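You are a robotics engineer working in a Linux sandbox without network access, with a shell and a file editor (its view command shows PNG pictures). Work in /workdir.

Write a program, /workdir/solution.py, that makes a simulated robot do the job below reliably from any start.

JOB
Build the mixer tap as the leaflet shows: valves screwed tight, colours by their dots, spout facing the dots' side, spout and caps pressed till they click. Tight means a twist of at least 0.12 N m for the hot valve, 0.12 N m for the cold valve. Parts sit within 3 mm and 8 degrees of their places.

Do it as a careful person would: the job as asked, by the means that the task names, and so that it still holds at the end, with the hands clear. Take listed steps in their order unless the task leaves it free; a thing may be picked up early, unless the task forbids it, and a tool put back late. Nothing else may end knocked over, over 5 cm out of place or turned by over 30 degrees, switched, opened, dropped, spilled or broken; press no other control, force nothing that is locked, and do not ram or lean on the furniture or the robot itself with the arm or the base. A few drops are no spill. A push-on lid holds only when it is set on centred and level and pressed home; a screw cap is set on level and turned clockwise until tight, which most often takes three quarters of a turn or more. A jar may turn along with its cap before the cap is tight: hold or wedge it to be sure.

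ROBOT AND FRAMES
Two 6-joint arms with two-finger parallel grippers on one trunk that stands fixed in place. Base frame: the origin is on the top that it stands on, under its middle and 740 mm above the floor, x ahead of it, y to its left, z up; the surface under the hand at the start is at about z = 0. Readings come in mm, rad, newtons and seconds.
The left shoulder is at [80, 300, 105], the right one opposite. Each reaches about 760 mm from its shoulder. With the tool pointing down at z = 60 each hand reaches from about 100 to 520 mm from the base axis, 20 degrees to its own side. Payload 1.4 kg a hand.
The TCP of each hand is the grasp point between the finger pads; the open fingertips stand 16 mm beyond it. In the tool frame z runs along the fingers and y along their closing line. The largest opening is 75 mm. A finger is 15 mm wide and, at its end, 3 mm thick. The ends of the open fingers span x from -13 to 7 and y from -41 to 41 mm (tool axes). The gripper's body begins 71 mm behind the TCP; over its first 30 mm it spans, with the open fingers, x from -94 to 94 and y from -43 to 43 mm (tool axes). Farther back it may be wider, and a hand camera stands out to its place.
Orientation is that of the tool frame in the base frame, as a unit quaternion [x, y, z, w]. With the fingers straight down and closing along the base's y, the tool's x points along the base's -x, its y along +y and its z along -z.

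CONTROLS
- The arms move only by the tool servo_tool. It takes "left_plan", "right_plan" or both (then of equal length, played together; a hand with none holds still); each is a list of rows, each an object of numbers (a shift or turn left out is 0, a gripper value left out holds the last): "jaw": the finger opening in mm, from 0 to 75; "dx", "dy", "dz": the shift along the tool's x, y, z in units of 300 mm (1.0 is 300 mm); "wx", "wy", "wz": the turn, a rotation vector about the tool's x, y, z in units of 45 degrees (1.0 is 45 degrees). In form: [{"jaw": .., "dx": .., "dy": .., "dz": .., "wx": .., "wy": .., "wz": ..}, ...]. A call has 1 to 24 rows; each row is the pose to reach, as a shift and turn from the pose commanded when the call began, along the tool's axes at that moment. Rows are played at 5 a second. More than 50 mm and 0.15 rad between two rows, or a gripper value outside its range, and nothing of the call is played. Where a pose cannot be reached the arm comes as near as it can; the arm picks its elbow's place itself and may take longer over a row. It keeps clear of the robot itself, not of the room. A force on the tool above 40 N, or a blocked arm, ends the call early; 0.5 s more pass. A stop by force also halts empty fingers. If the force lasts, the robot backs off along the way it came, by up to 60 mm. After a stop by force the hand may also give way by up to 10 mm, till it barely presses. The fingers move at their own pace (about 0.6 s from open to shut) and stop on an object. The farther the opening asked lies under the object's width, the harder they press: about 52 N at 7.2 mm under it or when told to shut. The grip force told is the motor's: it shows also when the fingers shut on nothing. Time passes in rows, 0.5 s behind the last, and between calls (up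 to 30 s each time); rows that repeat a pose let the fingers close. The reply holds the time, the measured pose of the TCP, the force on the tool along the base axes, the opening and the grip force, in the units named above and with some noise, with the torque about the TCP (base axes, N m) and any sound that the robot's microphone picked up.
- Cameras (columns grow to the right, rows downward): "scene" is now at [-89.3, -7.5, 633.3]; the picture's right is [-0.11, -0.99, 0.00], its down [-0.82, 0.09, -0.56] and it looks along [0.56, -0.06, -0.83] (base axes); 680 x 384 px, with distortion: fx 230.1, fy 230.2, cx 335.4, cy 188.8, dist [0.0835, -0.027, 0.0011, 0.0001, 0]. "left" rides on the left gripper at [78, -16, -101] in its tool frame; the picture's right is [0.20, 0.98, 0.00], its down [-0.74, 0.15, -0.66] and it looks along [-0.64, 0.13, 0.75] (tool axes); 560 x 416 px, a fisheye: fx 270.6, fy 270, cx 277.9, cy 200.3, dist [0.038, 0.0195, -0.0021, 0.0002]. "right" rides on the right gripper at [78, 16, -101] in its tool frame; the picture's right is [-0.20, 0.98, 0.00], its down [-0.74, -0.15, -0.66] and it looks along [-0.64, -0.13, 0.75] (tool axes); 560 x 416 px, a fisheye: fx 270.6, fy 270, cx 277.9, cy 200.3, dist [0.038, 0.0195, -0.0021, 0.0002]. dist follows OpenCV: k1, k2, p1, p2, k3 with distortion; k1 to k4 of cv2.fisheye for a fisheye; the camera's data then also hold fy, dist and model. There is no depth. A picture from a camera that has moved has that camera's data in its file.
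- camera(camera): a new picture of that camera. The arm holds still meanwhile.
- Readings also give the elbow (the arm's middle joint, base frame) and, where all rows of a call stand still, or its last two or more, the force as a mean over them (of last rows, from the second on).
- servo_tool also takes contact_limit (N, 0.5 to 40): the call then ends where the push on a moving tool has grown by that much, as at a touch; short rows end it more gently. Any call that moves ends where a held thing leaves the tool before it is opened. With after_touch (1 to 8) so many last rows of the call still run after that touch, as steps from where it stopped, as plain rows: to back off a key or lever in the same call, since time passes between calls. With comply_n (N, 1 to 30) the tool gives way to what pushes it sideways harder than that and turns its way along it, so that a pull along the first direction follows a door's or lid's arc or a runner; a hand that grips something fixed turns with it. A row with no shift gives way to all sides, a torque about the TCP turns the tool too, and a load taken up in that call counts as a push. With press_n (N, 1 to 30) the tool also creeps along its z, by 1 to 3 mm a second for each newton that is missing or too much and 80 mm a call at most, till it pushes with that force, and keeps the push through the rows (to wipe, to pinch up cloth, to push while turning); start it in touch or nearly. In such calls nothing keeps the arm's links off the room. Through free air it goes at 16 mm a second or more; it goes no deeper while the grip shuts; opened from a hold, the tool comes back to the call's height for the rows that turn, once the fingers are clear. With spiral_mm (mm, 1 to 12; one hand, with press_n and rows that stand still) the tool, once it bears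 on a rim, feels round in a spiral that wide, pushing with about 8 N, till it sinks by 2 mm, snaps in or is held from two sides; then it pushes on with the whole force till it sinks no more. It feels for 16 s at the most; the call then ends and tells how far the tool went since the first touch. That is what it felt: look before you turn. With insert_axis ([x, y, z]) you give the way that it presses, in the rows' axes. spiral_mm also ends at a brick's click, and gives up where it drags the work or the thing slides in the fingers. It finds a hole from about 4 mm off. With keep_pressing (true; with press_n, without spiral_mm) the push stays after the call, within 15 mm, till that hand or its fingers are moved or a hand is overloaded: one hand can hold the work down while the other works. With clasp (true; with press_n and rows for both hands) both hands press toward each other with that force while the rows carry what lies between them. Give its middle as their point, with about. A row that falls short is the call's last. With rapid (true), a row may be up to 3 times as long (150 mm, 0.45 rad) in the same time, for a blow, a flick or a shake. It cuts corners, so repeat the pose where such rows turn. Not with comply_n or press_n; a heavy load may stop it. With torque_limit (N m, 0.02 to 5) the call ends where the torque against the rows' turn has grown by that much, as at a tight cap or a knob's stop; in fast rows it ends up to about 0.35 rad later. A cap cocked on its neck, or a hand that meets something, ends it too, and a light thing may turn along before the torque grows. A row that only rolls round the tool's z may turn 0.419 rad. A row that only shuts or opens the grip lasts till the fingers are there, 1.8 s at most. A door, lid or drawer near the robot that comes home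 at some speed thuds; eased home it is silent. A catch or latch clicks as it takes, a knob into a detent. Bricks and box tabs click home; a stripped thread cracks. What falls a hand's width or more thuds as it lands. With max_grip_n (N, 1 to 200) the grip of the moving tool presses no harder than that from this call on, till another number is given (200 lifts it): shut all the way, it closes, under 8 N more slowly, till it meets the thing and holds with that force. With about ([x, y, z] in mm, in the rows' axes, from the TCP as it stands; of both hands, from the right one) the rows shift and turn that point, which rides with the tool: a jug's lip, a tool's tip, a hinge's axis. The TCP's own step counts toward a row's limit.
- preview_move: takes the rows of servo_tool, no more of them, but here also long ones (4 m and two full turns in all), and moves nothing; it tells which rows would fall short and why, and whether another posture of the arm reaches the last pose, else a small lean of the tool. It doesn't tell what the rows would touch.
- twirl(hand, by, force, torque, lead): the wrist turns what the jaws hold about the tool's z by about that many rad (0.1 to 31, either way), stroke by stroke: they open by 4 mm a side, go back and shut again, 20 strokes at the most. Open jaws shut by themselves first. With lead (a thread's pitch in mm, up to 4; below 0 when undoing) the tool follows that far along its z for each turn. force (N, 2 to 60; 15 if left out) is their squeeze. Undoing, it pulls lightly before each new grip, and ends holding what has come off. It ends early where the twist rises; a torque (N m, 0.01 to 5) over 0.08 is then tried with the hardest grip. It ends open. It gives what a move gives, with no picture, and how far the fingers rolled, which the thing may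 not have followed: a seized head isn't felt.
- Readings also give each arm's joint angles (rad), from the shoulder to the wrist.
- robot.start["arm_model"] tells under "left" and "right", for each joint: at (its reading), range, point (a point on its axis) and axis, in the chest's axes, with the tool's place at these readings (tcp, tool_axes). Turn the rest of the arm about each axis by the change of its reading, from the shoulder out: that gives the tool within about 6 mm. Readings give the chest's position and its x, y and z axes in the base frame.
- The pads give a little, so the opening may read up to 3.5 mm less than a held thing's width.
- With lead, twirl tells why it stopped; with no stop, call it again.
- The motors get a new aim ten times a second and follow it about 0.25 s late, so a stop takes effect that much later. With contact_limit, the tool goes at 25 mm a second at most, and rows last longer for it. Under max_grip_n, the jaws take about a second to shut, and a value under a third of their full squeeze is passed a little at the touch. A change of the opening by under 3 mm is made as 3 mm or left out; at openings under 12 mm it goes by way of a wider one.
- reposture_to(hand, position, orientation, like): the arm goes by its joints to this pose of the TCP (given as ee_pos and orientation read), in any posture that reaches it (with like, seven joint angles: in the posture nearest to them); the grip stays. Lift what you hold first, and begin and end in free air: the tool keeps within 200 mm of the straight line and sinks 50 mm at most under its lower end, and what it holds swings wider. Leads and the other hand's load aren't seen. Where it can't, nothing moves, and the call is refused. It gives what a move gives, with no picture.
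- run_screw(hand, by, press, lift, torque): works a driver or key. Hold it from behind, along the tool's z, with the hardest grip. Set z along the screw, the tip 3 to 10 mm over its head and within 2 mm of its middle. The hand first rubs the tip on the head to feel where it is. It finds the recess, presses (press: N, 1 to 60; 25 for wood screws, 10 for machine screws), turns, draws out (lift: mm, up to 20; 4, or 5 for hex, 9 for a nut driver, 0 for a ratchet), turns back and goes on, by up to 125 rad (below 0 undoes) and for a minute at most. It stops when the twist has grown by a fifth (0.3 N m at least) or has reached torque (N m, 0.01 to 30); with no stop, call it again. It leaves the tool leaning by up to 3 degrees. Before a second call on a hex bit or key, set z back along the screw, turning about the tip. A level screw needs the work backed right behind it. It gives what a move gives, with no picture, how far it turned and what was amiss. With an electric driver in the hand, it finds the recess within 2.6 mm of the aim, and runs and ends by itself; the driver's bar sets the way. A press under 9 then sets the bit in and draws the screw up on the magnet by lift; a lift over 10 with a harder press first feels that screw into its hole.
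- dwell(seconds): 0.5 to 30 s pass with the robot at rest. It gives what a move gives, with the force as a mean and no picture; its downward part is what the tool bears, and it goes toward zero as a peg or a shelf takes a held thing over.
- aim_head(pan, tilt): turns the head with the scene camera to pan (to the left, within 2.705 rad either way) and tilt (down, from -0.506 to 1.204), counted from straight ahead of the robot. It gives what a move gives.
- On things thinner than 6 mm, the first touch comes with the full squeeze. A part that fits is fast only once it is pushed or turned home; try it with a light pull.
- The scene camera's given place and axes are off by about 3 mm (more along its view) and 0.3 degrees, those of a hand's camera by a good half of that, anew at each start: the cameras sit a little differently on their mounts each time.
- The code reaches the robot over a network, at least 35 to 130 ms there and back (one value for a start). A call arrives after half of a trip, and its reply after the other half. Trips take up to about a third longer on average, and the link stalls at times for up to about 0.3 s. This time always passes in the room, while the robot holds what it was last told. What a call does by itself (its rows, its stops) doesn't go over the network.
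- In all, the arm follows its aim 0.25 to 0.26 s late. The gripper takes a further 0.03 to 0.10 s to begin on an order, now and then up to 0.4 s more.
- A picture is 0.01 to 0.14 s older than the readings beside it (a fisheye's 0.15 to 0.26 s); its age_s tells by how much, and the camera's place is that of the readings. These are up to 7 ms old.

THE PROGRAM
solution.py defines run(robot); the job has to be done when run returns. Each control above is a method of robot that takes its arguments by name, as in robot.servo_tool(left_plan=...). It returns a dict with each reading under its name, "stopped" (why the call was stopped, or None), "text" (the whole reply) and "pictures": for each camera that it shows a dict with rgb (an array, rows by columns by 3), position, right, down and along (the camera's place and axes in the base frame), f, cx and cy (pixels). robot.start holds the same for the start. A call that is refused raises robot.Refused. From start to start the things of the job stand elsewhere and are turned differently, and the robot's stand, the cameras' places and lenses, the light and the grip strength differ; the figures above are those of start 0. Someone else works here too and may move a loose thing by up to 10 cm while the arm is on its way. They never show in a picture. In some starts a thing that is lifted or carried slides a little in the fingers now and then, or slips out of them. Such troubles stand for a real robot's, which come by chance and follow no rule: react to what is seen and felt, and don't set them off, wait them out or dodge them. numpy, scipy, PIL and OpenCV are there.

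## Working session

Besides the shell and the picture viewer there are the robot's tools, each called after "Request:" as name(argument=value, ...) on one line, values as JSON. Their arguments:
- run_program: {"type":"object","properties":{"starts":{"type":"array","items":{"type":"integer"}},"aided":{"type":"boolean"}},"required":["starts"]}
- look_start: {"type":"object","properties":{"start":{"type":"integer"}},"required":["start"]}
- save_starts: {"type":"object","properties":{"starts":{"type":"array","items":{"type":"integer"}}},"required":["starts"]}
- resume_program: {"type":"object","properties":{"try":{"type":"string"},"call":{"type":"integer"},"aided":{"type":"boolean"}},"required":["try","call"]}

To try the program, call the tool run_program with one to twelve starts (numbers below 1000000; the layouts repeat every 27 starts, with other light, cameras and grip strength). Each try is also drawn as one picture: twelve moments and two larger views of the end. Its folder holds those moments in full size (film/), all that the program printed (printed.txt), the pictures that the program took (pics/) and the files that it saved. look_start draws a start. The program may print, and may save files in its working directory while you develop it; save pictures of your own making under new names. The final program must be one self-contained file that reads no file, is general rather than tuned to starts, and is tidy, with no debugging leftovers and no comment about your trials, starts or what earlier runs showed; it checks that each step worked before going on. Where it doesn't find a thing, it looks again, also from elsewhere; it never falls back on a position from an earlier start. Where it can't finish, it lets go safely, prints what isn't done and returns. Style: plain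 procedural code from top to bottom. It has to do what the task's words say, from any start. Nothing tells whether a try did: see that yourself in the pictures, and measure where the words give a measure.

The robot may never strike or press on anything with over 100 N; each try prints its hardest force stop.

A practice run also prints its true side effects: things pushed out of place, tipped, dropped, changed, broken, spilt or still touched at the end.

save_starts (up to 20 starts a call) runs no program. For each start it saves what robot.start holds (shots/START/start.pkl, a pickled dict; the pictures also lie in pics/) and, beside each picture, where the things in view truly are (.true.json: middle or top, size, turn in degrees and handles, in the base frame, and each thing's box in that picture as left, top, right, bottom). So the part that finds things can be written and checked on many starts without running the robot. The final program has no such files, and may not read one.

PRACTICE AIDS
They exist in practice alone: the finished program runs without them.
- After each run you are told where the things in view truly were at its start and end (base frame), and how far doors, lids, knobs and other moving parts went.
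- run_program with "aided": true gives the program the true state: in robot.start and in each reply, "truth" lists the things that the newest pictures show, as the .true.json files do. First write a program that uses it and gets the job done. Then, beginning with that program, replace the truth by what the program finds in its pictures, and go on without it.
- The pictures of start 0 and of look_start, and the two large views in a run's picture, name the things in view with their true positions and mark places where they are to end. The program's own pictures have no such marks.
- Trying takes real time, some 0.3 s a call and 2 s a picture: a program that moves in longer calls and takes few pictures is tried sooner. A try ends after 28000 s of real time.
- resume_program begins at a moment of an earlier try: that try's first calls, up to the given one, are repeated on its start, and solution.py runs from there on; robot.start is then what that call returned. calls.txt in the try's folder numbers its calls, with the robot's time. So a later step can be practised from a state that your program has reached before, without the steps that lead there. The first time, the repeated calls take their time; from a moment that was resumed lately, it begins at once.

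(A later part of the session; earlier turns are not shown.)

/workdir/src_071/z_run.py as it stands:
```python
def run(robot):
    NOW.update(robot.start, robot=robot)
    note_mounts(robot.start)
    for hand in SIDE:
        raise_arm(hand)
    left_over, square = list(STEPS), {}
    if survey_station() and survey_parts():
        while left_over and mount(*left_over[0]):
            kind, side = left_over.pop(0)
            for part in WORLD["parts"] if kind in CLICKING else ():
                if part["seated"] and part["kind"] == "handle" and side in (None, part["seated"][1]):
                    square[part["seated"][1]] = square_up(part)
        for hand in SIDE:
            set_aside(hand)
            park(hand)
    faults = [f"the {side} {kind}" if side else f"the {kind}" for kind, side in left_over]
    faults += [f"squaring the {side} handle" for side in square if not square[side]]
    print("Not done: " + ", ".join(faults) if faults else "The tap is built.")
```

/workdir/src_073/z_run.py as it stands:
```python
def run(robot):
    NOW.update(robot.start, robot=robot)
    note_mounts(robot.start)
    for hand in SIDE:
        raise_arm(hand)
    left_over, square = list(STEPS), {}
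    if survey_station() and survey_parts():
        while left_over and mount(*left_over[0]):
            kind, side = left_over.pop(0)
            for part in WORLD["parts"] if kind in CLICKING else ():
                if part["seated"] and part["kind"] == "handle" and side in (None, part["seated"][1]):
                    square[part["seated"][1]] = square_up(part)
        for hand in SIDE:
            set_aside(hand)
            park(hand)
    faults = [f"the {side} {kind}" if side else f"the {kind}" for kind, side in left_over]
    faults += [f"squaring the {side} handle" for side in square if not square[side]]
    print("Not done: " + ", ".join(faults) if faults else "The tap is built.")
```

```bash
cd /workdir; ls; wc -l src/*.py; cat mk.sh; cat sub.py
```

```text
T22.pkl
c1.py
c2.py
cal_043_start0.pkl
cal_043_start1.pkl
cal_043_start16.pkl
cal_043_start4.pkl
cal_043_start6.pkl
cal_043_start8.pkl
cam.py
d1.py
d2.py
d3.py
d4.py
d5.py
d6.py
d7.py
d8.py
d9.py
dbg.py
dbg_end.py
dev.py
dev2.py
dev3.py
dr.py
e.py
e1.py
e10.py
e11.py
e12.py
e13.py
e14.py
e2.py
e3.py
e4.py
e5.py
e6.py
e7.py
e8.py
e9.py
ed.py
ed1.py
ed2.py
ev.sh
evA1.pkl
evA2.pkl
evB1.pkl
evB2.pkl
fit12.pkl
fit22.pkl
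fit25.pkl
fit8.pkl
fl.sh
flips.pkl
fs.py
fs2.py
g1.py
g2.py
h1.py
h2.py
h3.py
h4.py
h5.py
h6.py
h7.png
h7.py
h8.py
h8.txt
hy.pkl
k1.py
k2.py
kin.py
knock.py
last.py
lib0.py
look.py
mk.sh
mkr.sh
mont.py
nut.py
o1.txt
o2.txt
off.py
p1.py
p2.py
p3.py
p4.py
p5.py
p6.py
p7.py
ph.pkl
ph.py
ph2.py
pics
plan0.py
pv.py
q1.py
q10.py
q11.py
q12.py
q13.py
q14.py
q15.py
q16.py
q17.py
q18.py
q19.py
q2.py
q20.py
q21.py
q22.py
q23.py
q24.py
q25.py
q3.py
q30.py
q31.py
q32.py
q33.py
q34.py
q35.py
q36.py
q37.py
q38.py
q39.py
q4.py
q40.py
q41.py
q5.py
q6.py
q7.py
q8.py
q9.py
r.py
runs
s1.py
s2.py
s3.py
s4.py
s5.py
scenes.pkl
scenes0.pkl
shots
sl.py
solution.py
sp.py
sp2.py
sp_set.pkl
src
src_032
src_037
src_041
src_042
src_044
src_050
src_052
src_054
src_058
src_062
src_071
src_073
st.py
start0
stress.py
sub.py
summ.py
t.py
t1.py
t10.py
t11.py
t12.py
t13.py
t2.py
t2b.py
t2c.py
t3.py
t4.py
t5.py
t6.py
t7.py
t8.py
t9.py
t_drop.py
tl.py
tl2.py
top.py
tt.py
v
v1.png
v1.py
v2.py
v3.py
vdev.py
vis.py
viz.py
   175 src/a_kin.py
   302 src/b_space.py
   319 src/c_plan.py
   151 src/d_move.py
   160 src/e_picture.py
   127 src/f_search.py
   209 src/g_outline.py
    54 src/h_survey.py
   110 src/i_calibrate.py
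   275 src/j_find.py
   246 src/k_handle.py
   499 src/l_mount.py
    18 src/z_run.py
  2645 total
#!/bin/sh
# mk.sh [final | file.py]
cd /workdir
if [ "$1" = final ]; then cat src/*.py > solution.py; else cat src/[a-y]_*.py dbg.py ${1:-src/z_run.py} dbg_end.py > solution.py; fi
python3 -m pyflakes solution.py 2>/dev/null | head; python3 -c "import solution"
def _p(f): return '/workdir/src/'+f+('' if f.endswith('.py') else '.py')
def sub(f,a,b,n=1):
    s=open(_p(f)).read(); assert a in s,(f,a); open(_p(f),'w').write(s.replace(a,b) if n==0 else s.replace(a,b,n))
def swap(f,start,end,new):
    s=open(_p(f)).read(); a=s.index(start); b=s.index(end,a+1) if end else len(s); open(_p(f),'w').write(s[:a]+new+s[b:])
```

```bash
cd /workdir; cat src/l_mount.py
```

```text
# ------------------------------------------------------------------ putting parts in their places

# Offsets for the trials at a seat, along and across the direction in which the held part's place is least sure.
TRIALS = [(0, 0), (0, 0), (0, 0), (-2, 0), (2, 0), (0, 2), (0, -2), (-4.5, 0), (4.5, 0)]
# The doubt in its place with which a part is tried.
SURE = {"valve": 0.9, "cover": 3.0, "handle": 1.2, "cap": 1.2, "spout": 0.7}
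THREAD, PITCH = 5.0, 5.0 / 3
FLATS = np.pi / 3
TIGHT = 0.3
CLICKING = ("cap", "spout")
SQUARE = np.radians(4)


def board_in(picture):
    """The board as this picture shows it, and the doubt in that: near the hand it is truer than the calibration."""
    board, fit = WORLD["board"], measure_board(picture, False, 0.42, 15)
    return (fit["pose"], 2 * fit["cov"]) if fit else (board, doubt(board, picture["eye"], 2, 0.6))


def push_down(hand, force, **options):
    down = (read_pose(hand)[1].T @ -UP).tolist()
    send(hand, [ARM[hand]["aim"] or read_pose(hand)] * 10, press_n=force, insert_axis=down, **options)


def bear(hand, push, axes):
    """A step toward pushing straight down with this force, while the soft joints try to turn the tool from these axes."""
    force, now = np.array(NOW[hand + "_ft_force"]), read_pose(hand)
    aim = ARM[hand]["aim"] or now
    shift = unit(force * FLAT) * np.clip(0.7 * (length(force * FLAT) - 2), 0, 8) + np.clip(0.9 * (force[2] - push), -8, 8) * UP
    return send(hand, [(aim[0] + shift, turn(0.6 * turn_vector(axes @ now[1].T)) @ aim[1])] * 2)


def ease_off(hand, axes):
    """Gives way till the tool hardly presses any more, but no higher than the arm can have been bent."""
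    start, bent = read_pose(hand)[0], 0.5 * NOW[hand + "_ft_force"][2] + 1
    aside = 8 + 0.5 * length(NOW[hand + "_ft_force"])
    for step in range(12):
        force, (position, turned) = np.array(NOW[hand + "_ft_force"]), read_pose(hand)
        if force[2] < 5 and length(force * FLAT) < 9 or (position - start)[2] > bent or length((position - start) * FLAT) > aside:
            break
        bear(hand, 1.5, axes if step < 3 else turned)


def least_sure(cov):
    """The largest level spread of a place, and its direction."""
    values, vectors = np.linalg.eigh(cov[..., :2, :2])
    return np.sqrt(values[..., 1]), vectors[..., 1]


def watch(hand, point, merit):
    """Brings the free hand to a view of a point on the held part. merit rates the camera's places; zero won't do."""
    other = OTHER[hand]
    views = [view_options(other, point, near, far, openness=10) for near, far in ((140, 300), (300, 600))]
    q, score = (np.concatenate(values) for values in zip(*views))
    if not (ARM[other]["calibrated"] and len(q)):
        return False
    lowered, worth = moved(arm_solids(hand, joints(hand)), (-30 * UP, np.eye(3))), merit(true_camera(other, q)[0])
    score = np.where((worth > 0) & (clearance(other, q, 75, lowered)[:, 1] > 14), score + 8 * worth, -99)
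    return any(score[k] > -50 and travel(other, q[k], 75) for k in np.argsort(-score)[:2])


def observe(hand, camera, board, cov):
    """Measures the held part against the board in a new picture. Returns the doubt left; None if it doesn't show."""
    picture = photograph(camera)
    seen, blur = board_in(picture)
    return measure_held(hand, picture, cov, carried(blur, held_pose(hand)[0] - seen[0]), chain(seen, inverse(board)))


def locate_held(hand, board, cov, views):
    """Measures the held part with both hands' cameras, and from up to so many new views while its place is in doubt."""
    def merit(eyes):
        way = held_pose(hand)[0] - eyes
        along = way[:, :, None] * way[:, None]
        error = (length(way)[:, None, None] ** 2 * np.eye(3) - along) / 500 ** 2 + along / 60 ** 2
        after = least_sure(np.linalg.inv(np.linalg.inv(cov[:3, :3]) + np.linalg.inv(error)))[0]
        return np.maximum(0.85 - after / least_sure(cov)[0], 0)

    def looked(camera):
        left = observe(hand, camera, board, cov)
        return cov if left is None else left

    cov = looked(hand)
    if not is_parked(OTHER[hand]):
        cov = looked(OTHER[hand])
    for _ in range(views):
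        if least_sure(cov)[0] < SURE[ARM[hand]["held"]["kind"]] or not watch(hand, held_pose(hand)[0] + 6 * UP, merit):
            break
        cov = looked(OTHER[hand])
    return cov


def feed(hand, seat):
    """Feeds the held part past the mouth of its seat, which is given in the board's frame.

    True if it shows there, or if a valve stays behind and the fingers slide up to its stem as they rise."""
    part, board = ARM[hand]["held"], WORLD["board"]
    kind, entry = part["kind"], ENTRY_Z[part["kind"]]

    def tool_at(z, aside=0):
        return shifted(chain(chain(board, (seat[0] * FLAT + z * UP, seat[1])), inverse(part["in_hand"])), aside)

    def stirred(cov, slide, pivot):
        return cov + grip_doubt(hand, slide, pivot) + doubt(seat, seat[0], slide / 2, 0.2)

    if not (reach(hand, tool_at(entry + HOVER + 3)) and holding(hand)):
        return False
    board, cov = board_in(photograph(hand))[0], np.zeros((6, 6))
    for trial in range(len(TRIALS)):
        along, across = TRIALS[WORLD["misses"] % len(TRIALS)]
        for views in (2, 1, 0):
            cov = locate_held(hand, board, stirred(cov, 2.5, 3) if views == 2 and trial % 3 == 0 else stirred(cov, 0.4, 0.2), views)
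            way = np.r_[least_sure(cov)[1], 0]
            aside = along * way + across * np.cross(UP, way)
            goal, tool = tool_at(entry + HOVER, aside), tool_pose(hand)
            q, room = joints_for(hand, tool_at(seat[0][2]))
            if length(turn_vector(goal[1] @ tool[1].T)) > 0.17 or room < 0 or clearance(hand, q, opening(hand), table_solids()).min() < -3:
                return False
            settle(hand, goal, 0.7)
            if length((goal[0] - tool[0]) * FLAT) < 2.5:
                break
        axes, width = read_pose(hand)[1], opening(hand)
        lower(hand, tool_at(entry - 1, aside), patience=4.5)
        sank = lower(hand, tool_at(seat[0][2] + (2 if kind == "spout" else -2)), 3, patience=6, guided=True)
        if not sank and kind == "valve" and WORLD["misses"] > 1:
            push_down(hand, 5, spiral_mm=4)
        if NOW["clicked"]:
            return True
        if not holding(hand):
            return False
        ease_off(hand, axes)
        cov = locate_held(hand, board, stirred(cov, 1.5, 2), 0)
        foot = chain(inverse(board), held_pose(hand))[0]
        if foot[2] < PAST[kind] and length((foot - seat[0]) * FLAT) < 6:
            return True
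        WORLD["misses"] += 1
        if abs(foot[2] - entry) < 6:
            gain = cov[2] / (cov[2, 2] + 0.5)
            part["in_hand"] = chain(inverse(tool_pose(hand)), nudged(held_pose(hand), gain * (entry + 0.3 - foot[2])))
            cov = cov - np.outer(gain, cov[2])
        nudge(hand, (entry + HOVER - foot[2]) * UP)
        settle(hand, shifted(tool_pose(hand), (entry + HOVER + 2 - held_pose(hand)[0][2]) * UP), 2)
        if kind == "valve" and 3 < opening(hand) < width - 8:
            return True
    return False


def front_error(hand, part):
    """How far the free hand's camera shows the held spout turned from facing the dots' side; None if it shows it too poorly."""
    seen = off_seat(photograph(OTHER[hand]), part, [0.4, 0.4, 2], 1.2, np.radians(np.arange(-15, 16, 3)))
    return seen["yaw"] if seen and seen["blur"] < np.radians(1) else None


def face_front(hand, part):
    """Turns the spout, gripped loose in its socket, till its outlet is straight ahead. True if the free hand has it in view.

    From close above a lean can't be told from a turn, so it is sighted from well before or behind."""
    foot, axes = part["pose"]
    outlet, start, error = foot + axes @ SPOUT_LINE[-2], tool_pose(hand), None

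    def merit(eyes):
        in_line = np.maximum(3 * length(np.cross(unit(outlet - eyes), axes[:, 0])) - 2.2, 0.01)
        return in_line * (length((eyes - foot) * FLAT) > 200)

    for _ in range(4):
        if error is None and watch(hand, outlet, merit):
            error = front_error(hand, part)
    for _ in range(4):
        if abs(error or 0) > np.radians(1.5):
            settle(hand, swung(start, foot, yaw_of(tool_pose(hand)[1] @ start[1].T) - 0.7 * error), 3)
            error = front_error(hand, part)
    return error is not None


def press_home(hand, part):
    """Pushes the held part down, harder step by step, till there is a click. Then takes the push off.

    The push tends to turn the spout, which the click locks, so the free hand watches it meanwhile."""
    watched = part["kind"] == "spout" and not NOW["clicked"] and face_front(hand, part)
    (start, axes), push, twist = read_pose(hand), 6.0, 0.0
    for step in range(45):
        if NOW["clicked"] or length((read_pose(hand)[0] - start) * [2, 2, 1]) > 32 or not bear(hand, push, rot(2, twist) @ axes):
            break
        push += 2 if length(NOW[hand + "_ft_force"] * FLAT) < 7 else 0.3
        if watched and step % 2 and not NOW["clicked"]:
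            twist = np.clip(twist - 0.6 * np.clip(front_error(hand, part) or 0, -0.04, 0.04), -0.09, 0.09)
    ease_off(hand, axes)
    park(OTHER[hand])


def release(plan):
    set_jaw(plan["hand"], plan["jaw"])
    slide(plan["hand"], backed(tool_pose(plan["hand"]), BACK_OFF), fresh=True)


def on_axis(in_hand):
    """Whether a grip lies on the part's own axis, so that a push goes straight down it."""
    return length(inverse(in_hand)[0] * FLAT) < 18


def share_of_turn(pick, foot, angle, solids):
    """How much of a turn about a part's foot the arm can make with this grasp, and still let go."""
    tools = swung(pick["tool"], foot, angle * np.arange(1, 13) / 12)
    ratings = [rate(pick["hand"], way, pick["jaw"], solids) for way in (tools, backed(tools, BACK_OFF))]
    return np.cumprod(np.min(ratings, 0) > -50).mean()


def take_again(part, pose, angle=0.0):
    """Grips a part that stands on the board at this pose, to turn it by an angle or else to press it. Returns the grasp, or None."""
    kind, plans = part["kind"], []
    for hand in working_hands():
        solids = obstacles(hand, part, other=PARK)
        plans += [dict(pick, share=share_of_turn(pick, pose[0], angle, solids) if angle else float(on_axis(pick["in_hand"])))
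                  for pick in picks(hand, part, pose, solids)]
    plan = max((pick for pick in plans if pick["share"]), default=None,
               key=lambda pick: pick["score"] + 8 * pick["share"] - 8 * pick["tool"][1][2, 2] * (kind != "spout") + RANDOM.random() / 2)
    hand = plan and plan["hand"]
    if not (plan and park(OTHER[hand]) and reach(hand, backed(plan["tool"], BACK_OFF), plan["jaw"])):
        return None
    tool = chain(board_in(photograph(hand))[0], chain(inverse(WORLD["board"]), plan["tool"]))
    if close_in(hand, tool) and abs(set_jaw(hand, 0, GRIP[kind]) - plan["width"]) < 5:
        return plan
    release(plan)
    return None


def turn_by(part, pose, angle):
    """Turns a part that stands on the board at this pose by as much of an angle as one stroke allows. Returns that much."""
    plan = take_again(part, pose, angle)
    if not plan:
        return 0.0
    hand, angle = plan["hand"], angle * plan["share"]
    tool = tool_pose(hand)
    tools = swung(tool, chain(tool, plan["in_hand"])[0], np.linspace(0, angle, int(abs(angle) / 0.1) + 2)[1:])
    if send(hand, [as_read(hand, step) for step in zip(*tools)], fresh=True):
        settle(hand, some(tools, -1), 1)
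    gone = yaw_of(tool_pose(hand)[1] @ tool[1].T)
    release(plan)
    return gone


def off_front(pose):
    """The turn that would make the spout face the dots' side."""
    return yaw_of(WORLD["board"][1] @ pose[1].T)


def turn_to_front(part):
    """Turns the spout, while it is loose in its socket, stroke by stroke till it shows about facing the dots' side."""
    for _ in range(8):
        foot = part["pose"][0]
        picture = not part["clicked"] and look_at(middle("spout", part["pose"]), 220, 320, part)
        seen = picture and off_seat(picture, part, [0.4, 0.4, 2], 1.5, np.radians(np.arange(-48, 49, 6)))
        if seen and seen["blur"] < np.radians(3):
            part["pose"] = swung(part["pose"], foot, seen["yaw"])
        angle = off_front(part["pose"])
        if abs(angle) < 0.1:
            part["pose"] = foot, WORLD["board"][1]
            return True
        if not part["clicked"]:
            part["pose"] = swung(part["pose"], foot, turn_by(part, shifted(part["pose"], 2 * UP), angle))
    return False


def press_again(part, high):
    """Presses a part home that stands this high over its seat."""
    plan = take_again(part, shifted(part["pose"], high * UP))
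    if plan:
        if part["kind"] in CLICKING:
            press_home(plan["hand"], part)
        else:
            axes = read_pose(plan["hand"])[1]
            push_down(plan["hand"], 6, spiral_mm=3)
            ease_off(plan["hand"], axes)
        release(plan)


def nut_shows(picture, foot):
    """Whether the brass of a valve's nut shows where a cover with its foot here would hide it."""
    facing = 12 * rot(2, np.radians([-45, -22, 0, 22, 45])) @ unit((picture["eye"] - foot) * FLAT)
    return evidence([picture], foot + np.vstack([facing + z * UP for z in (4, 8, 12)]), "brass").mean() > 0.1


def off_seat(picture, part, shifts=(0.4, 0.4, 5), tilt=0.5, turns=(0,)):
    """How far over its seat a picture shows a part, how far turned, and the doubt in that turn. None if it isn't there."""
    kind, board = part["kind"], board_in(picture)[0]
    seat = chain(board, chain(inverse(WORLD["board"]), part["pose"]))
    others = table_solids(part, WORLD["board"]) + moved(SOLIDS["board"], board)
    cov = doubt(seat, seat[0], shifts, [tilt, tilt, 5])
    fits = [seek_outline(picture, kind, part["side"], (seat[0], rot(2, angle) @ seat[1]), cov, others, 4 + 2 * shifts[2])
            for angle in turns]
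    fit = max(fits, key=lambda fit: fit["merit"])
    if fit["share"] < LEAST_SHARE[kind] or kind == "cover" and fit["pose"][0][2] < seat[0][2] + 5 and nut_shows(picture, seat[0]):
        return None
    return dict(high=(fit["pose"][0] - seat[0])[2], yaw=yaw_of(fit["pose"][1] @ seat[1].T), blur=np.sqrt(fit["cov"][5, 5]))


def checked_height(part):
    """How far over its seat a part stands, as the nearer hand or else a view from elsewhere shows it; None if it isn't there."""
    hand = min(working_hands(), key=lambda hand: length(tool_pose(hand)[0] - part["pose"][0]))
    seen = off_seat(photograph(hand), part) if length(tool_pose(hand)[0] - part["pose"][0]) < 200 else None
    for near, far in ((150, 220), (200, 280)):
        if seen is None or seen["high"] > 2.5:
            picture = look_at(middle(part["kind"], part["pose"]), near, far, part)
            seen = picture and off_seat(picture, part) or seen
    return seen and seen["high"]


def look_on_seat(kind, side):
    """Counts a part that has gone missing as seated if it shows on its seat."""
    seat = chain(WORLD["board"], (np.array([SOCKET_X[side], 0, SEAT_Z[kind]]), np.eye(3)))
    part = dict(kind=kind, side=side if kind in ("valve", "cap") else None, pose=seat, seated=(kind, side), clicked=NOW["clicked"])
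    WORLD["parts"].append(part)
    if checked_height(part) is None:
        forget(part)


def square_up(part):
    """Looks at a mounted handle, and turns it back if two views in a row show that it isn't square to the board.

    False if it was last seen well out of square."""
    foot, yaws, out = part["pose"][0], [], 0
    for _ in range(10):
        picture = look_at(foot + 33 * UP, 130, 210)
        seen = picture and off_seat(picture, part, [0.4, 0.4, 0.6], 0.5, np.radians(np.arange(-40, 41, 10)))
        yaws += [seen["yaw"]] if seen else []
        if seen and len(yaws) > 1 and abs(yaws[-1] - yaws[-2]) < 1.5 * SQUARE:
            out = np.mean(yaws[-2:])
            if abs(out) < SQUARE:
                break
            if turn_by(part, swung(part["pose"], foot, out), -out):
                yaws, out = [], 0
    return abs(out) < 2 * SQUARE


def nut_grips(board, side, yaws, lean, high):
    """Tool poses that hold the nut of a valve standing this high over its seat."""
    foot = board[0] + board[1] @ [SOCKET_X[side], 0, SEAT_Z["valve"]] + np.reshape(high, (-1, 1)) * UP
    return around(foot + 27.5 * UP, tool_axes(yaws, lean), foot[:, 2] + 23.5)


def stroke_plan(side):
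    """The hand, lean, first heading and sweep that turn a valve farthest at one go."""
    yaws, options = np.radians(np.arange(360, -360, -5.0)), []
    for hand in SIDE:
        solids = obstacles(hand, other=PARK)
        for lean in np.radians([0, 12, 24, 36, 48, -12]):
            low, high = (nut_grips(WORLD["board"], side, yaws, lean, z) for z in (1, THREAD))
            good = (rate(hand, low, 42, solids) > -2) & (rate(hand, backed(high, BACK_OFF), 42, solids) > -2.5)
            run = 0
            for yaw, usable_here in zip(yaws, good & ARM[hand]["calibrated"]):
                run = run + 1 if usable_here else 0
                sweep = np.radians(5 * (run - 1))
                options.append((min(sweep, 3.7) - 2.5 * abs(lean) + 0.1 * sweep, hand, lean, yaw + sweep, sweep))
    return max((option for option in options if option[4] > 0.65), default=[0])[1:]


def screw_down(part):
    """Turns a valve clockwise, stroke by stroke, till it twice resists with a firm twist."""
    side, plan = part["side"], stroke_plan(part["side"])
    if not plan:
        return False
    hand, lean, first, sweep = plan
    board, turned = WORLD["board"], 0.0

    def grips(yaws, turns):
        return nut_grips(board, side, np.atleast_1d(yaws), lean, np.maximum(THREAD - PITCH * turns / (2 * np.pi) - 0.5, 0))

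    def swing(start, end, turns, **options):
        yaws = np.linspace(start, end, int(abs(end - start) / 0.135) + 2)[1:]
        poses = zip(*grips(yaws, turns + max(start - end, 0) * np.linspace(0, 1, len(yaws))))
        return send(hand, [as_read(hand, pose) for pose in poses], **options)

    if not (park(OTHER[hand]) and reach(hand, backed(some(grips(first, 0), 0), BACK_OFF), 42)):
        return False
    board, yaw, stops = board_in(photograph(hand))[0], first, 0
    for _ in range(40):
        if turned > 5 * 2 * np.pi or not settle(hand, some(grips(yaw, turned), 0), 1) or not 19 < set_jaw(hand, 0, 30) < 27:
            break
        end = max(first - sweep, yaw - 3.45)
        while stops < 2 and yaw > end + 0.25:
            before = tool_pose(hand)[1]
            free = swing(yaw, end, turned, torque_limit=TIGHT)
            gone = yaw - end if free else -turn_vector(tool_pose(hand)[1] @ before.T)[2]
            resisted = "torque" in (NOW["stopped"] or "")
            yaw, turned, stops = yaw - gone, turned + gone, 0 if not resisted else stops + 1 if gone < 0.35 else 1
            if not resisted:
                break
        if stops == 2:
            break
        set_jaw(hand, 42)
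        back = min(yaw + FLATS * max(np.floor((first - yaw) / FLATS + 0.01), 1), first)
        swing(yaw, back, turned, fresh=True)
        yaw = back
    set_jaw(hand, 42)
    slide(hand, backed(tool_pose(hand), BACK_OFF), fresh=True)
    return stops == 2


def make_fast(part):
    """Screws or presses a part down on its seat till it shows there and is tight or has clicked. False if it won't."""
    NOW["clicked"] = part["clicked"]
    for _ in range(6):
        tight = part["kind"] != "valve" or screw_down(part)
        high = checked_height(part)
        if part["kind"] in CLICKING and NOW["clicked"]:
            return True
        if high is None:
            count_as_fallen(part, part["pose"][0])
            return False
        if part["kind"] not in CLICKING and tight and high < 2.5:
            return True
        if part["kind"] != "valve":
            press_again(part, max(high, 1.5))
    return False


def put_in_place(hand, side, loosely):
    """Takes the held part to its seat and lets it go there. One that clicks is pressed first, unless it is to stay loose."""
    part, NOW["clicked"] = ARM[hand]["held"], False
    kind, misses = part["kind"], WORLD["misses"]
    for _ in range(3):
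        score, seat = best_seat(hand, kind, side, part["in_hand"], part["width"], obstacles(hand))
        fed = score > -50 and feed(hand, chain(inverse(WORLD["board"]), seat))
        if fed or not holding(hand) or kind != "spout" and WORLD["misses"] >= misses + len(TRIALS):
            break
    press = fed and not loosely and (kind == "cap" or kind == "spout" and on_axis(part["in_hand"]) and abs(off_front(seat)) < 0.1)
    if not (press and kind == "spout"):
        park(OTHER[hand])
    if fed:
        if press:
            press_home(hand, dict(part, pose=seat))
        part.update(seated=(kind, side), clicked=NOW["clicked"])
        let_go(hand, shifted(seat, -THREAD * UP * (kind == "valve")))
    elif not is_known(part):
        look_on_seat(kind, side)


def plan_for(parts, side):
    """The part to take next and how: straight to its seat, by way of a better spot, or first dragged out of a tight place."""
    tight = []
    for planner in (lambda part: onward_plan(part, part["pose"], side), lambda part: detour_plan(part, side), swing_plan, drag_plan):
        plans = [(part, plan) for part in parts for plan in [planner(part)] if plan]
        for part, plan in sorted(plans, key=lambda pair: -pair[1]["score"]):
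            easy = plan["score"] > -3.3 or "spot" in plan and plan["ease"] > -2.6 or part["kind"] == "spout"
            if plan["gain"] > 0.3 if "gain" in plan else easy:
                return part, plan
            tight.append((part, plan))
    return tight[0] if tight else (None, None)


def mount(kind, side, loosely=False):
    """Finds a part of this kind and gets it to its seat, trying again after whatever goes amiss on the way.

    Where the spout on its stand bars the way to a part, it waits loosely in its socket till its turn comes."""
    searches, dead_ends, WORLD["misses"], NOW["clicked"] = 0, 0, 0, False
    for _ in range(28):
        for hand in SIDE:
            set_aside(hand)
        for part in [part for part in WORLD["parts"] if part["seated"] == (kind, side)]:
            done = (kind != "spout" or turn_to_front(part)) and (loosely or make_fast(part))
            if done or is_known(part):
                return done
        parts = find_parts(kind, side, 1)
        if not parts:
            searches += 1
            if searches > 2:
                return False
            WORLD["fallen"].add(kind)
            search_again(WORLD["search_centre"])
            look_on_seat(kind, side)
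            continue
        unchecked = [part for part in parts if kind == "handle" and kind in WORLD["fallen"] and "upturned" not in part]
        if unchecked:
            unchecked[0]["upturned"] = is_upturned(unchecked[0])
            continue
        part, plan = plan_for(parts, side)
        if not plan or plan.get("gain", 9) < 0.6:
            gaps = [length(spout["pose"][0] - parts[0]["pose"][0]) for spout in loose_parts("spout") if spout is not parts[0]]
            if min(gaps, default=999) < 250 and mount("spout", None, True):
                continue
        if not plan:
            dead_ends += 1
            if dead_ends > 8:
                return False
            for part in parts:
                part["range"] = 0 if part.get("in_stand") else 999
            continue
        hand, part["lay"] = plan["hand"], part["pose"]
        if "way" in plan:
            drag(part, plan)
            continue
        if not pick_up(part, plan):
            continue
        if "spot" in plan:
            put_down(hand, plan["spot"])
        else:
            put_in_place(hand, side, loosely)
    return False
```

```bash
cd /workdir; cat src/k_handle.py
```

```text
# ------------------------------------------------------------------ taking up and letting go

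GRIP = {"valve": 200, "cover": 30, "handle": 200, "cap": 200, "spout": 200}
PRESS = 4


def refit(picture, part):
    """Measures a loose part anew where it is expected. False if it doesn't show there.

    From straight above a cover looks much the same either way up, so after a fall both ways are tried."""
    kind, pose = part["kind"], part["pose"]
    either_way = kind == "cover" and kind in WORLD["fallen"] and abs(pose[1][2, 2]) > 0.7
    starts = [pose] + [with_middle(kind, middle(kind, pose), pose[1] @ rot(1, np.pi))] * int(either_way)
    searches = [(resting_doubt(kind, pose, 6 * wider, 2 * wider, 3 if kind == "valve" else 1), 20 * wider) for wider in (1, 2)]
    if part.get("in_stand"):
        searches = [(doubt(pose, pose[0], [2, 2, 1], [0.5, 0.5, 1]), 8)]
    elif kind == "spout":
        searches = [(doubt(pose, middle(kind, pose), 4, 2), 20)]
    for cov, reach in searches:
        fits = [seek_outline(picture, kind, part["side"], start, cov, table_solids(part), reach, 4) for start in starts]
        fit = max(fits, key=lambda fit: fit["merit"] + 5 * (fit is fits[0]))
        if fit["share"] > LEAST_SHARE[kind] and fit["support"] > max(15, 0.75 * reach) and (kind != "spout" or fit["strain"] < 12):
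            part["pose"] = fit["pose"]
            return True
    return False


def is_upturned(part):
    """Whether close views show a handle lying upside down: only on its underside is the hole chamfered."""
    contrasts, shifts = [], np.vstack([circle(r, 0, 8) for r in (0, 0.35, 0.7)])[:, None]
    for _ in range(5):
        picture = is_known(part) and len(contrasts) < 3 and look_at(part["pose"][0] + 17 * UP, 130, 200, part)
        if picture and refit(picture, part) and in_view(picture, part["pose"][0] + circle(12, 17, 8), 230).all():
            rings = [(part["pose"][0] + circle(r, 17, 24) + shifts).reshape(-1, 3) for r in (5.2, 7.6)]
            inner, outer = (sample(picture["image"], project(picture, P)).mean(1).reshape(len(shifts), -1) + 0.15 for P in rings)
            contrasts.append(np.abs(np.log(inner / outer)).mean(1).min())
    return sum(contrasts) > 0.115 * len(contrasts)


def grip_doubt(hand, slide, pivot):
    """Covariance of a held part that may have slid and pivoted between the pads by so much."""
    tool = tool_pose(hand)
    return doubt(held_pose(hand), tool[0] + tool[1] @ PAD, np.array([1, 0.25, 1]) * slide, np.array([0.4, 1, 0.4]) * pivot, tool[1])


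def measure_held(hand, picture, cov, blur=0, over=(np.zeros(3), np.eye(3))):
    """Corrects how the held part sits in the fingers, and returns the doubt left in that; None if it doesn't show.

    over: how the picture shows the surroundings shifted from where they are thought to be."""
    part, tool = ARM[hand]["held"], chain(over, tool_pose(hand))
    kind, own = part["kind"], picture["camera"] == hand

    def attempt(pivot, slack, reach, sunk=0):
        spin = rot(1, np.radians(pivot))
        start = shifted(chain(chain(tool, (PAD - spin @ PAD, spin)), part["in_hand"]), -sunk * UP)
        return refine(picture, kind, part["side"], start, cov + grip_doubt(hand, *slack), blur, table_solids(), reach)

    best = attempt(0, (0, 0), 10)
    pivoted = [attempt(pivot, (1.5, 4), 10) for pivot in (-18, -9, 9, 18) if kind == "valve" or kind == "handle" and own]
    slid = [attempt(0, (2, 3), 10, sunk) for sunk in (7, 14, 21) if kind in ("valve", "spout") and own]
    fits = [best] + [dict(fit, merit=fit["merit"] - 4 * (kind == "handle")) for fit in pivoted if fit]
    fits += [dict(fit, merit=fit["merit"] - 18) for fit in slid if fit and fit["merit"] > 18]
    if not any(fits) and (own or kind == "spout"):
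        fits = [attempt(0, (6, 7), 26)] + [attempt(pivot, (3, 5), 14) for pivot in (-28, -14, 14, 28) if kind != "spout"]
    best = max([fit for fit in fits if fit], key=lambda fit: fit["merit"] + 6 * (fit is best), default=None)
    if best:
        part["in_hand"] = chain(inverse(tool), best["pose"])
    return best and best["cov"]


def holding(hand):
    """Whether the part is still between the fingers. If it isn't, it will be searched for under the hand."""
    held = ARM[hand]["held"]
    if held and set_jaw(hand, 0, GRIP[held["kind"]]) < 3:
        ARM[hand]["held"] = None
        count_as_fallen(held, tool_pose(hand)[0])
    return ARM[hand]["held"] is not None


def still_there(part, hand):
    """Looks once more before a part is touched, and measures it anew if it shows well enough for that.

    One that was missed at this place before, and has since been seen not to have moved, isn't missed again."""
    picture, before = photograph(hand), part["pose"]
    note_fixtures(picture)
    shown = in_view(picture, load_balls(part["kind"], before)[:, :3], 400).mean() > 0.45
    trusted = part.get("in_stand") or not shown or length(before[0] - part.get("missed_at", np.inf)) < 8
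    there = (part.get("in_stand") or shown) and refit(picture, part) or trusted
    found = part["pose"]
    note_parts(picture)
    if there:
        part["pose"] = found
    else:
        part.update(range=999, missed_at=before[0])
        search_again(before[0])
    return there and is_known(part)


def close_in(hand, tool):
    """Brings the open fingers to a grasp along their own direction. False if something holds them off."""
    if not settle(hand, backed(tool, 22), 1):
        return False
    if lower(hand, tool, 6, -tool[1][:, 2], 8):
        return True
    ease_off(hand, read_pose(hand)[1])
    return length(tool_pose(hand)[0] - tool[0]) < 4.5


def lift(hand, tool):
    """Raises the gripped part with the tool going to this pose, and higher where it sags or slides. True if it is held."""
    high = middle(ARM[hand]["held"]["kind"], chain(tool, ARM[hand]["held"]["in_hand"]))[2]
    for _ in range(3):
        slide(hand, tool, step=6)
        if not holding(hand):
            return False
        measure_held(hand, photograph(hand), grip_doubt(hand, 2, 3))
        short = high - middle(ARM[hand]["held"]["kind"], held_pose(hand))[2]
        tool = shifted(tool, short * UP)
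        if short < 10 or joints_for(hand, tool)[1] < 0:
            break
    return True


def pick_up(part, plan):
    """Goes near a part, looks again, and takes it if it is still there. True when it is in the hand."""
    hand, kind, planned = plan["hand"], part["kind"], part["pose"]
    if not (park(OTHER[hand]) and reach(hand, backed(plan["tool"], plan["back"]), plan["jaw"]) and still_there(part, hand)):
        return False
    found = part["pose"]
    tool = chain(found, chain(inverse(planned), plan["tool"]))
    q, room = joints_for(hand, tool)
    if (length(tool[0] - plan["tool"][0]) > 14 or length(turn_vector(found[1] @ planned[1].T)) > 0.25 or room < 0
            or clearance(hand, q, plan["jaw"], obstacles(hand))[0, 1] < -1):
        return False
    if close_in(hand, tool):
        narrowest, widest = (4, 50) if "spot" in plan else (plan["width"] - 6, plan["width"] + 4)
        if kind == "spout":
            narrowest, widest = plan["width"] - 1.8, plan["width"] + 1.8
        if narrowest < set_jaw(hand, 0, GRIP[kind]) < widest or kind == "handle" and abs(opening(hand) - plan["width"]) < 4:
            part.update(pose=None, in_hand=plan["in_hand"], gripped=plan["in_hand"],
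                        width=max(plan["width"], opening(hand)), in_stand=False)
            ARM[hand]["held"] = part
            return lift(hand, shifted(tool, plan["lift"] * UP))
    ARM[hand]["barred"].append(q)
    set_jaw(hand, plan["jaw"])
    slide(hand, backed(tool, plan["back"]), fresh=True)
    part["range"] = 0 if part.get("in_stand") else 999
    return False


def drag(part, plan):
    """Goes near a part, looks again, sets the shut fingertips down lightly and draws them along the planned way."""
    hand, planned = plan["hand"], part["pose"]
    if not (park(OTHER[hand]) and reach(hand, shifted(plan["tool"], 26 * UP), 0) and still_there(part, hand)):
        return
    shift = chain(part["pose"], chain(inverse(planned), plan["tool"]))[0] - plan["tool"][0]
    tool = shifted(plan["tool"], shift)
    if length(shift) > 12:
        return
    if settle(hand, shifted(tool, 8 * UP), 1):
        lower(hand, tool, patience=9)
        going = bear_down(hand, PRESS, np.zeros(3))
        for step in np.diff(plan["way"], axis=0):
            going = going and tool_pose(hand)[0][2] > tool[0][2] - 9 and bear_down(hand, PRESS, step)
        part["pose"] = plan["end"] if going else part["pose"]
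    nudge(hand, 15 * UP, 8)
    slide(hand, shifted(tool_pose(hand), 15 * UP), fresh=True)
    part["range"] = 999


def let_go(hand, pose):
    """Opens the fingers and draws them back from the part, which now lies at this pose."""
    part, tool = ARM[hand]["held"], tool_pose(hand)
    set_jaw(hand, min(opening(hand) + 14, part["width"] + 12))
    ARM[hand]["held"] = None
    part["pose"] = pose
    slide(hand, backed(tool, 25), step=8, fresh=True)


def lower(hand, pose, step=3.0, up=UP, patience=3.5, guided=False):
    """Lowers the tool to a pose in short steps; False if it is held up. Unless guided, it is steered at each step."""
    lag = 0
    while lag < patience:
        above = (tool_pose(hand)[0] - pose[0]) @ up
        if above < 0.6:
            return True
        down = min(above, step)
        if not (nudge(hand, -down * up) if guided else slide(hand, shifted(pose, (above - down) * up), fresh=True)):
            return False
        lag = max(0, lag + max(down, 1.5) - above + (tool_pose(hand)[0] - pose[0]) @ up)
    return False


def tip_over(hand, axis):
    """Vaults a handle, which stands on one spoke with its axis this way, on over it, while it pivots in a light grip."""
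    set_jaw(hand, 0, 8)
    for step in (0, 9.5, 9.5):
        bear_down(hand, PRESS, step * unit(axis * FLAT))


def put_down(hand, spot):
    """Lays the held part on a spot of the table."""
    part = ARM[hand]["held"]
    tool = chain(spot, inverse(part["gripped"]))
    if not (reach(hand, shifted(tool, 30 * UP)) and holding(hand)):
        return False
    picture = photograph(hand)
    measure_held(hand, picture, grip_doubt(hand, 2, 3))
    note_parts(picture)
    balls = load_balls(part["kind"], chain(tool, part["in_hand"]))
    if min((solid_distance(shape, balls[:, :3]) - balls[:, 3]).min() for shape in table_solids()) < 8:
        return False
    tool = shifted(tool, (0.5 - (balls[:, 2] - balls[:, 3]).min()) * UP)
    settle(hand, shifted(tool, 8 * UP), 2)
    lower(hand, tool)
    on_edge = part["kind"] == "handle" and not is_upright(spot)
    if on_edge:
        tip_over(hand, spot[1][:, 2])
    let_go(hand, spot)
    if on_edge:
        count_as_fallen(part, spot[0] + 45 * spot[1][:, 2])
    elif not is_upright(spot):
        WORLD["fallen"].add(part["kind"])
    part["range"] = 999
    return True


def set_aside(hand):
    """Lays the held part on a bare spot nearby as it lay when it was taken, or failing that right under the hand."""
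    for spare in (1, 2, 3, 5, 8, 12):
        if not holding(hand):
            return
        part = ARM[hand]["held"]
        poses = spot_poses(part["kind"], part["lay"])
        score = rate_places(hand, part["kind"], part["gripped"], part["width"], shifted(poses, spare * UP), 30, obstacles(hand), True)
        score -= length(poses[0] - tool_pose(hand)[0]) / 300 + RANDOM.random(len(score)) / 3
        if len(score) and score.max() > -50 and put_down(hand, some(poses, score.argmax())):
            return
    if holding(hand):
        part, axes = ARM[hand]["held"], read_pose(hand)[1]
        lower(hand, shifted(tool_pose(hand), -lowest_point(part["kind"], held_pose(hand))[2] * UP))
        ease_off(hand, axes)
        let_go(hand, held_pose(hand))
        count_as_fallen(part, part["pose"][0])
```

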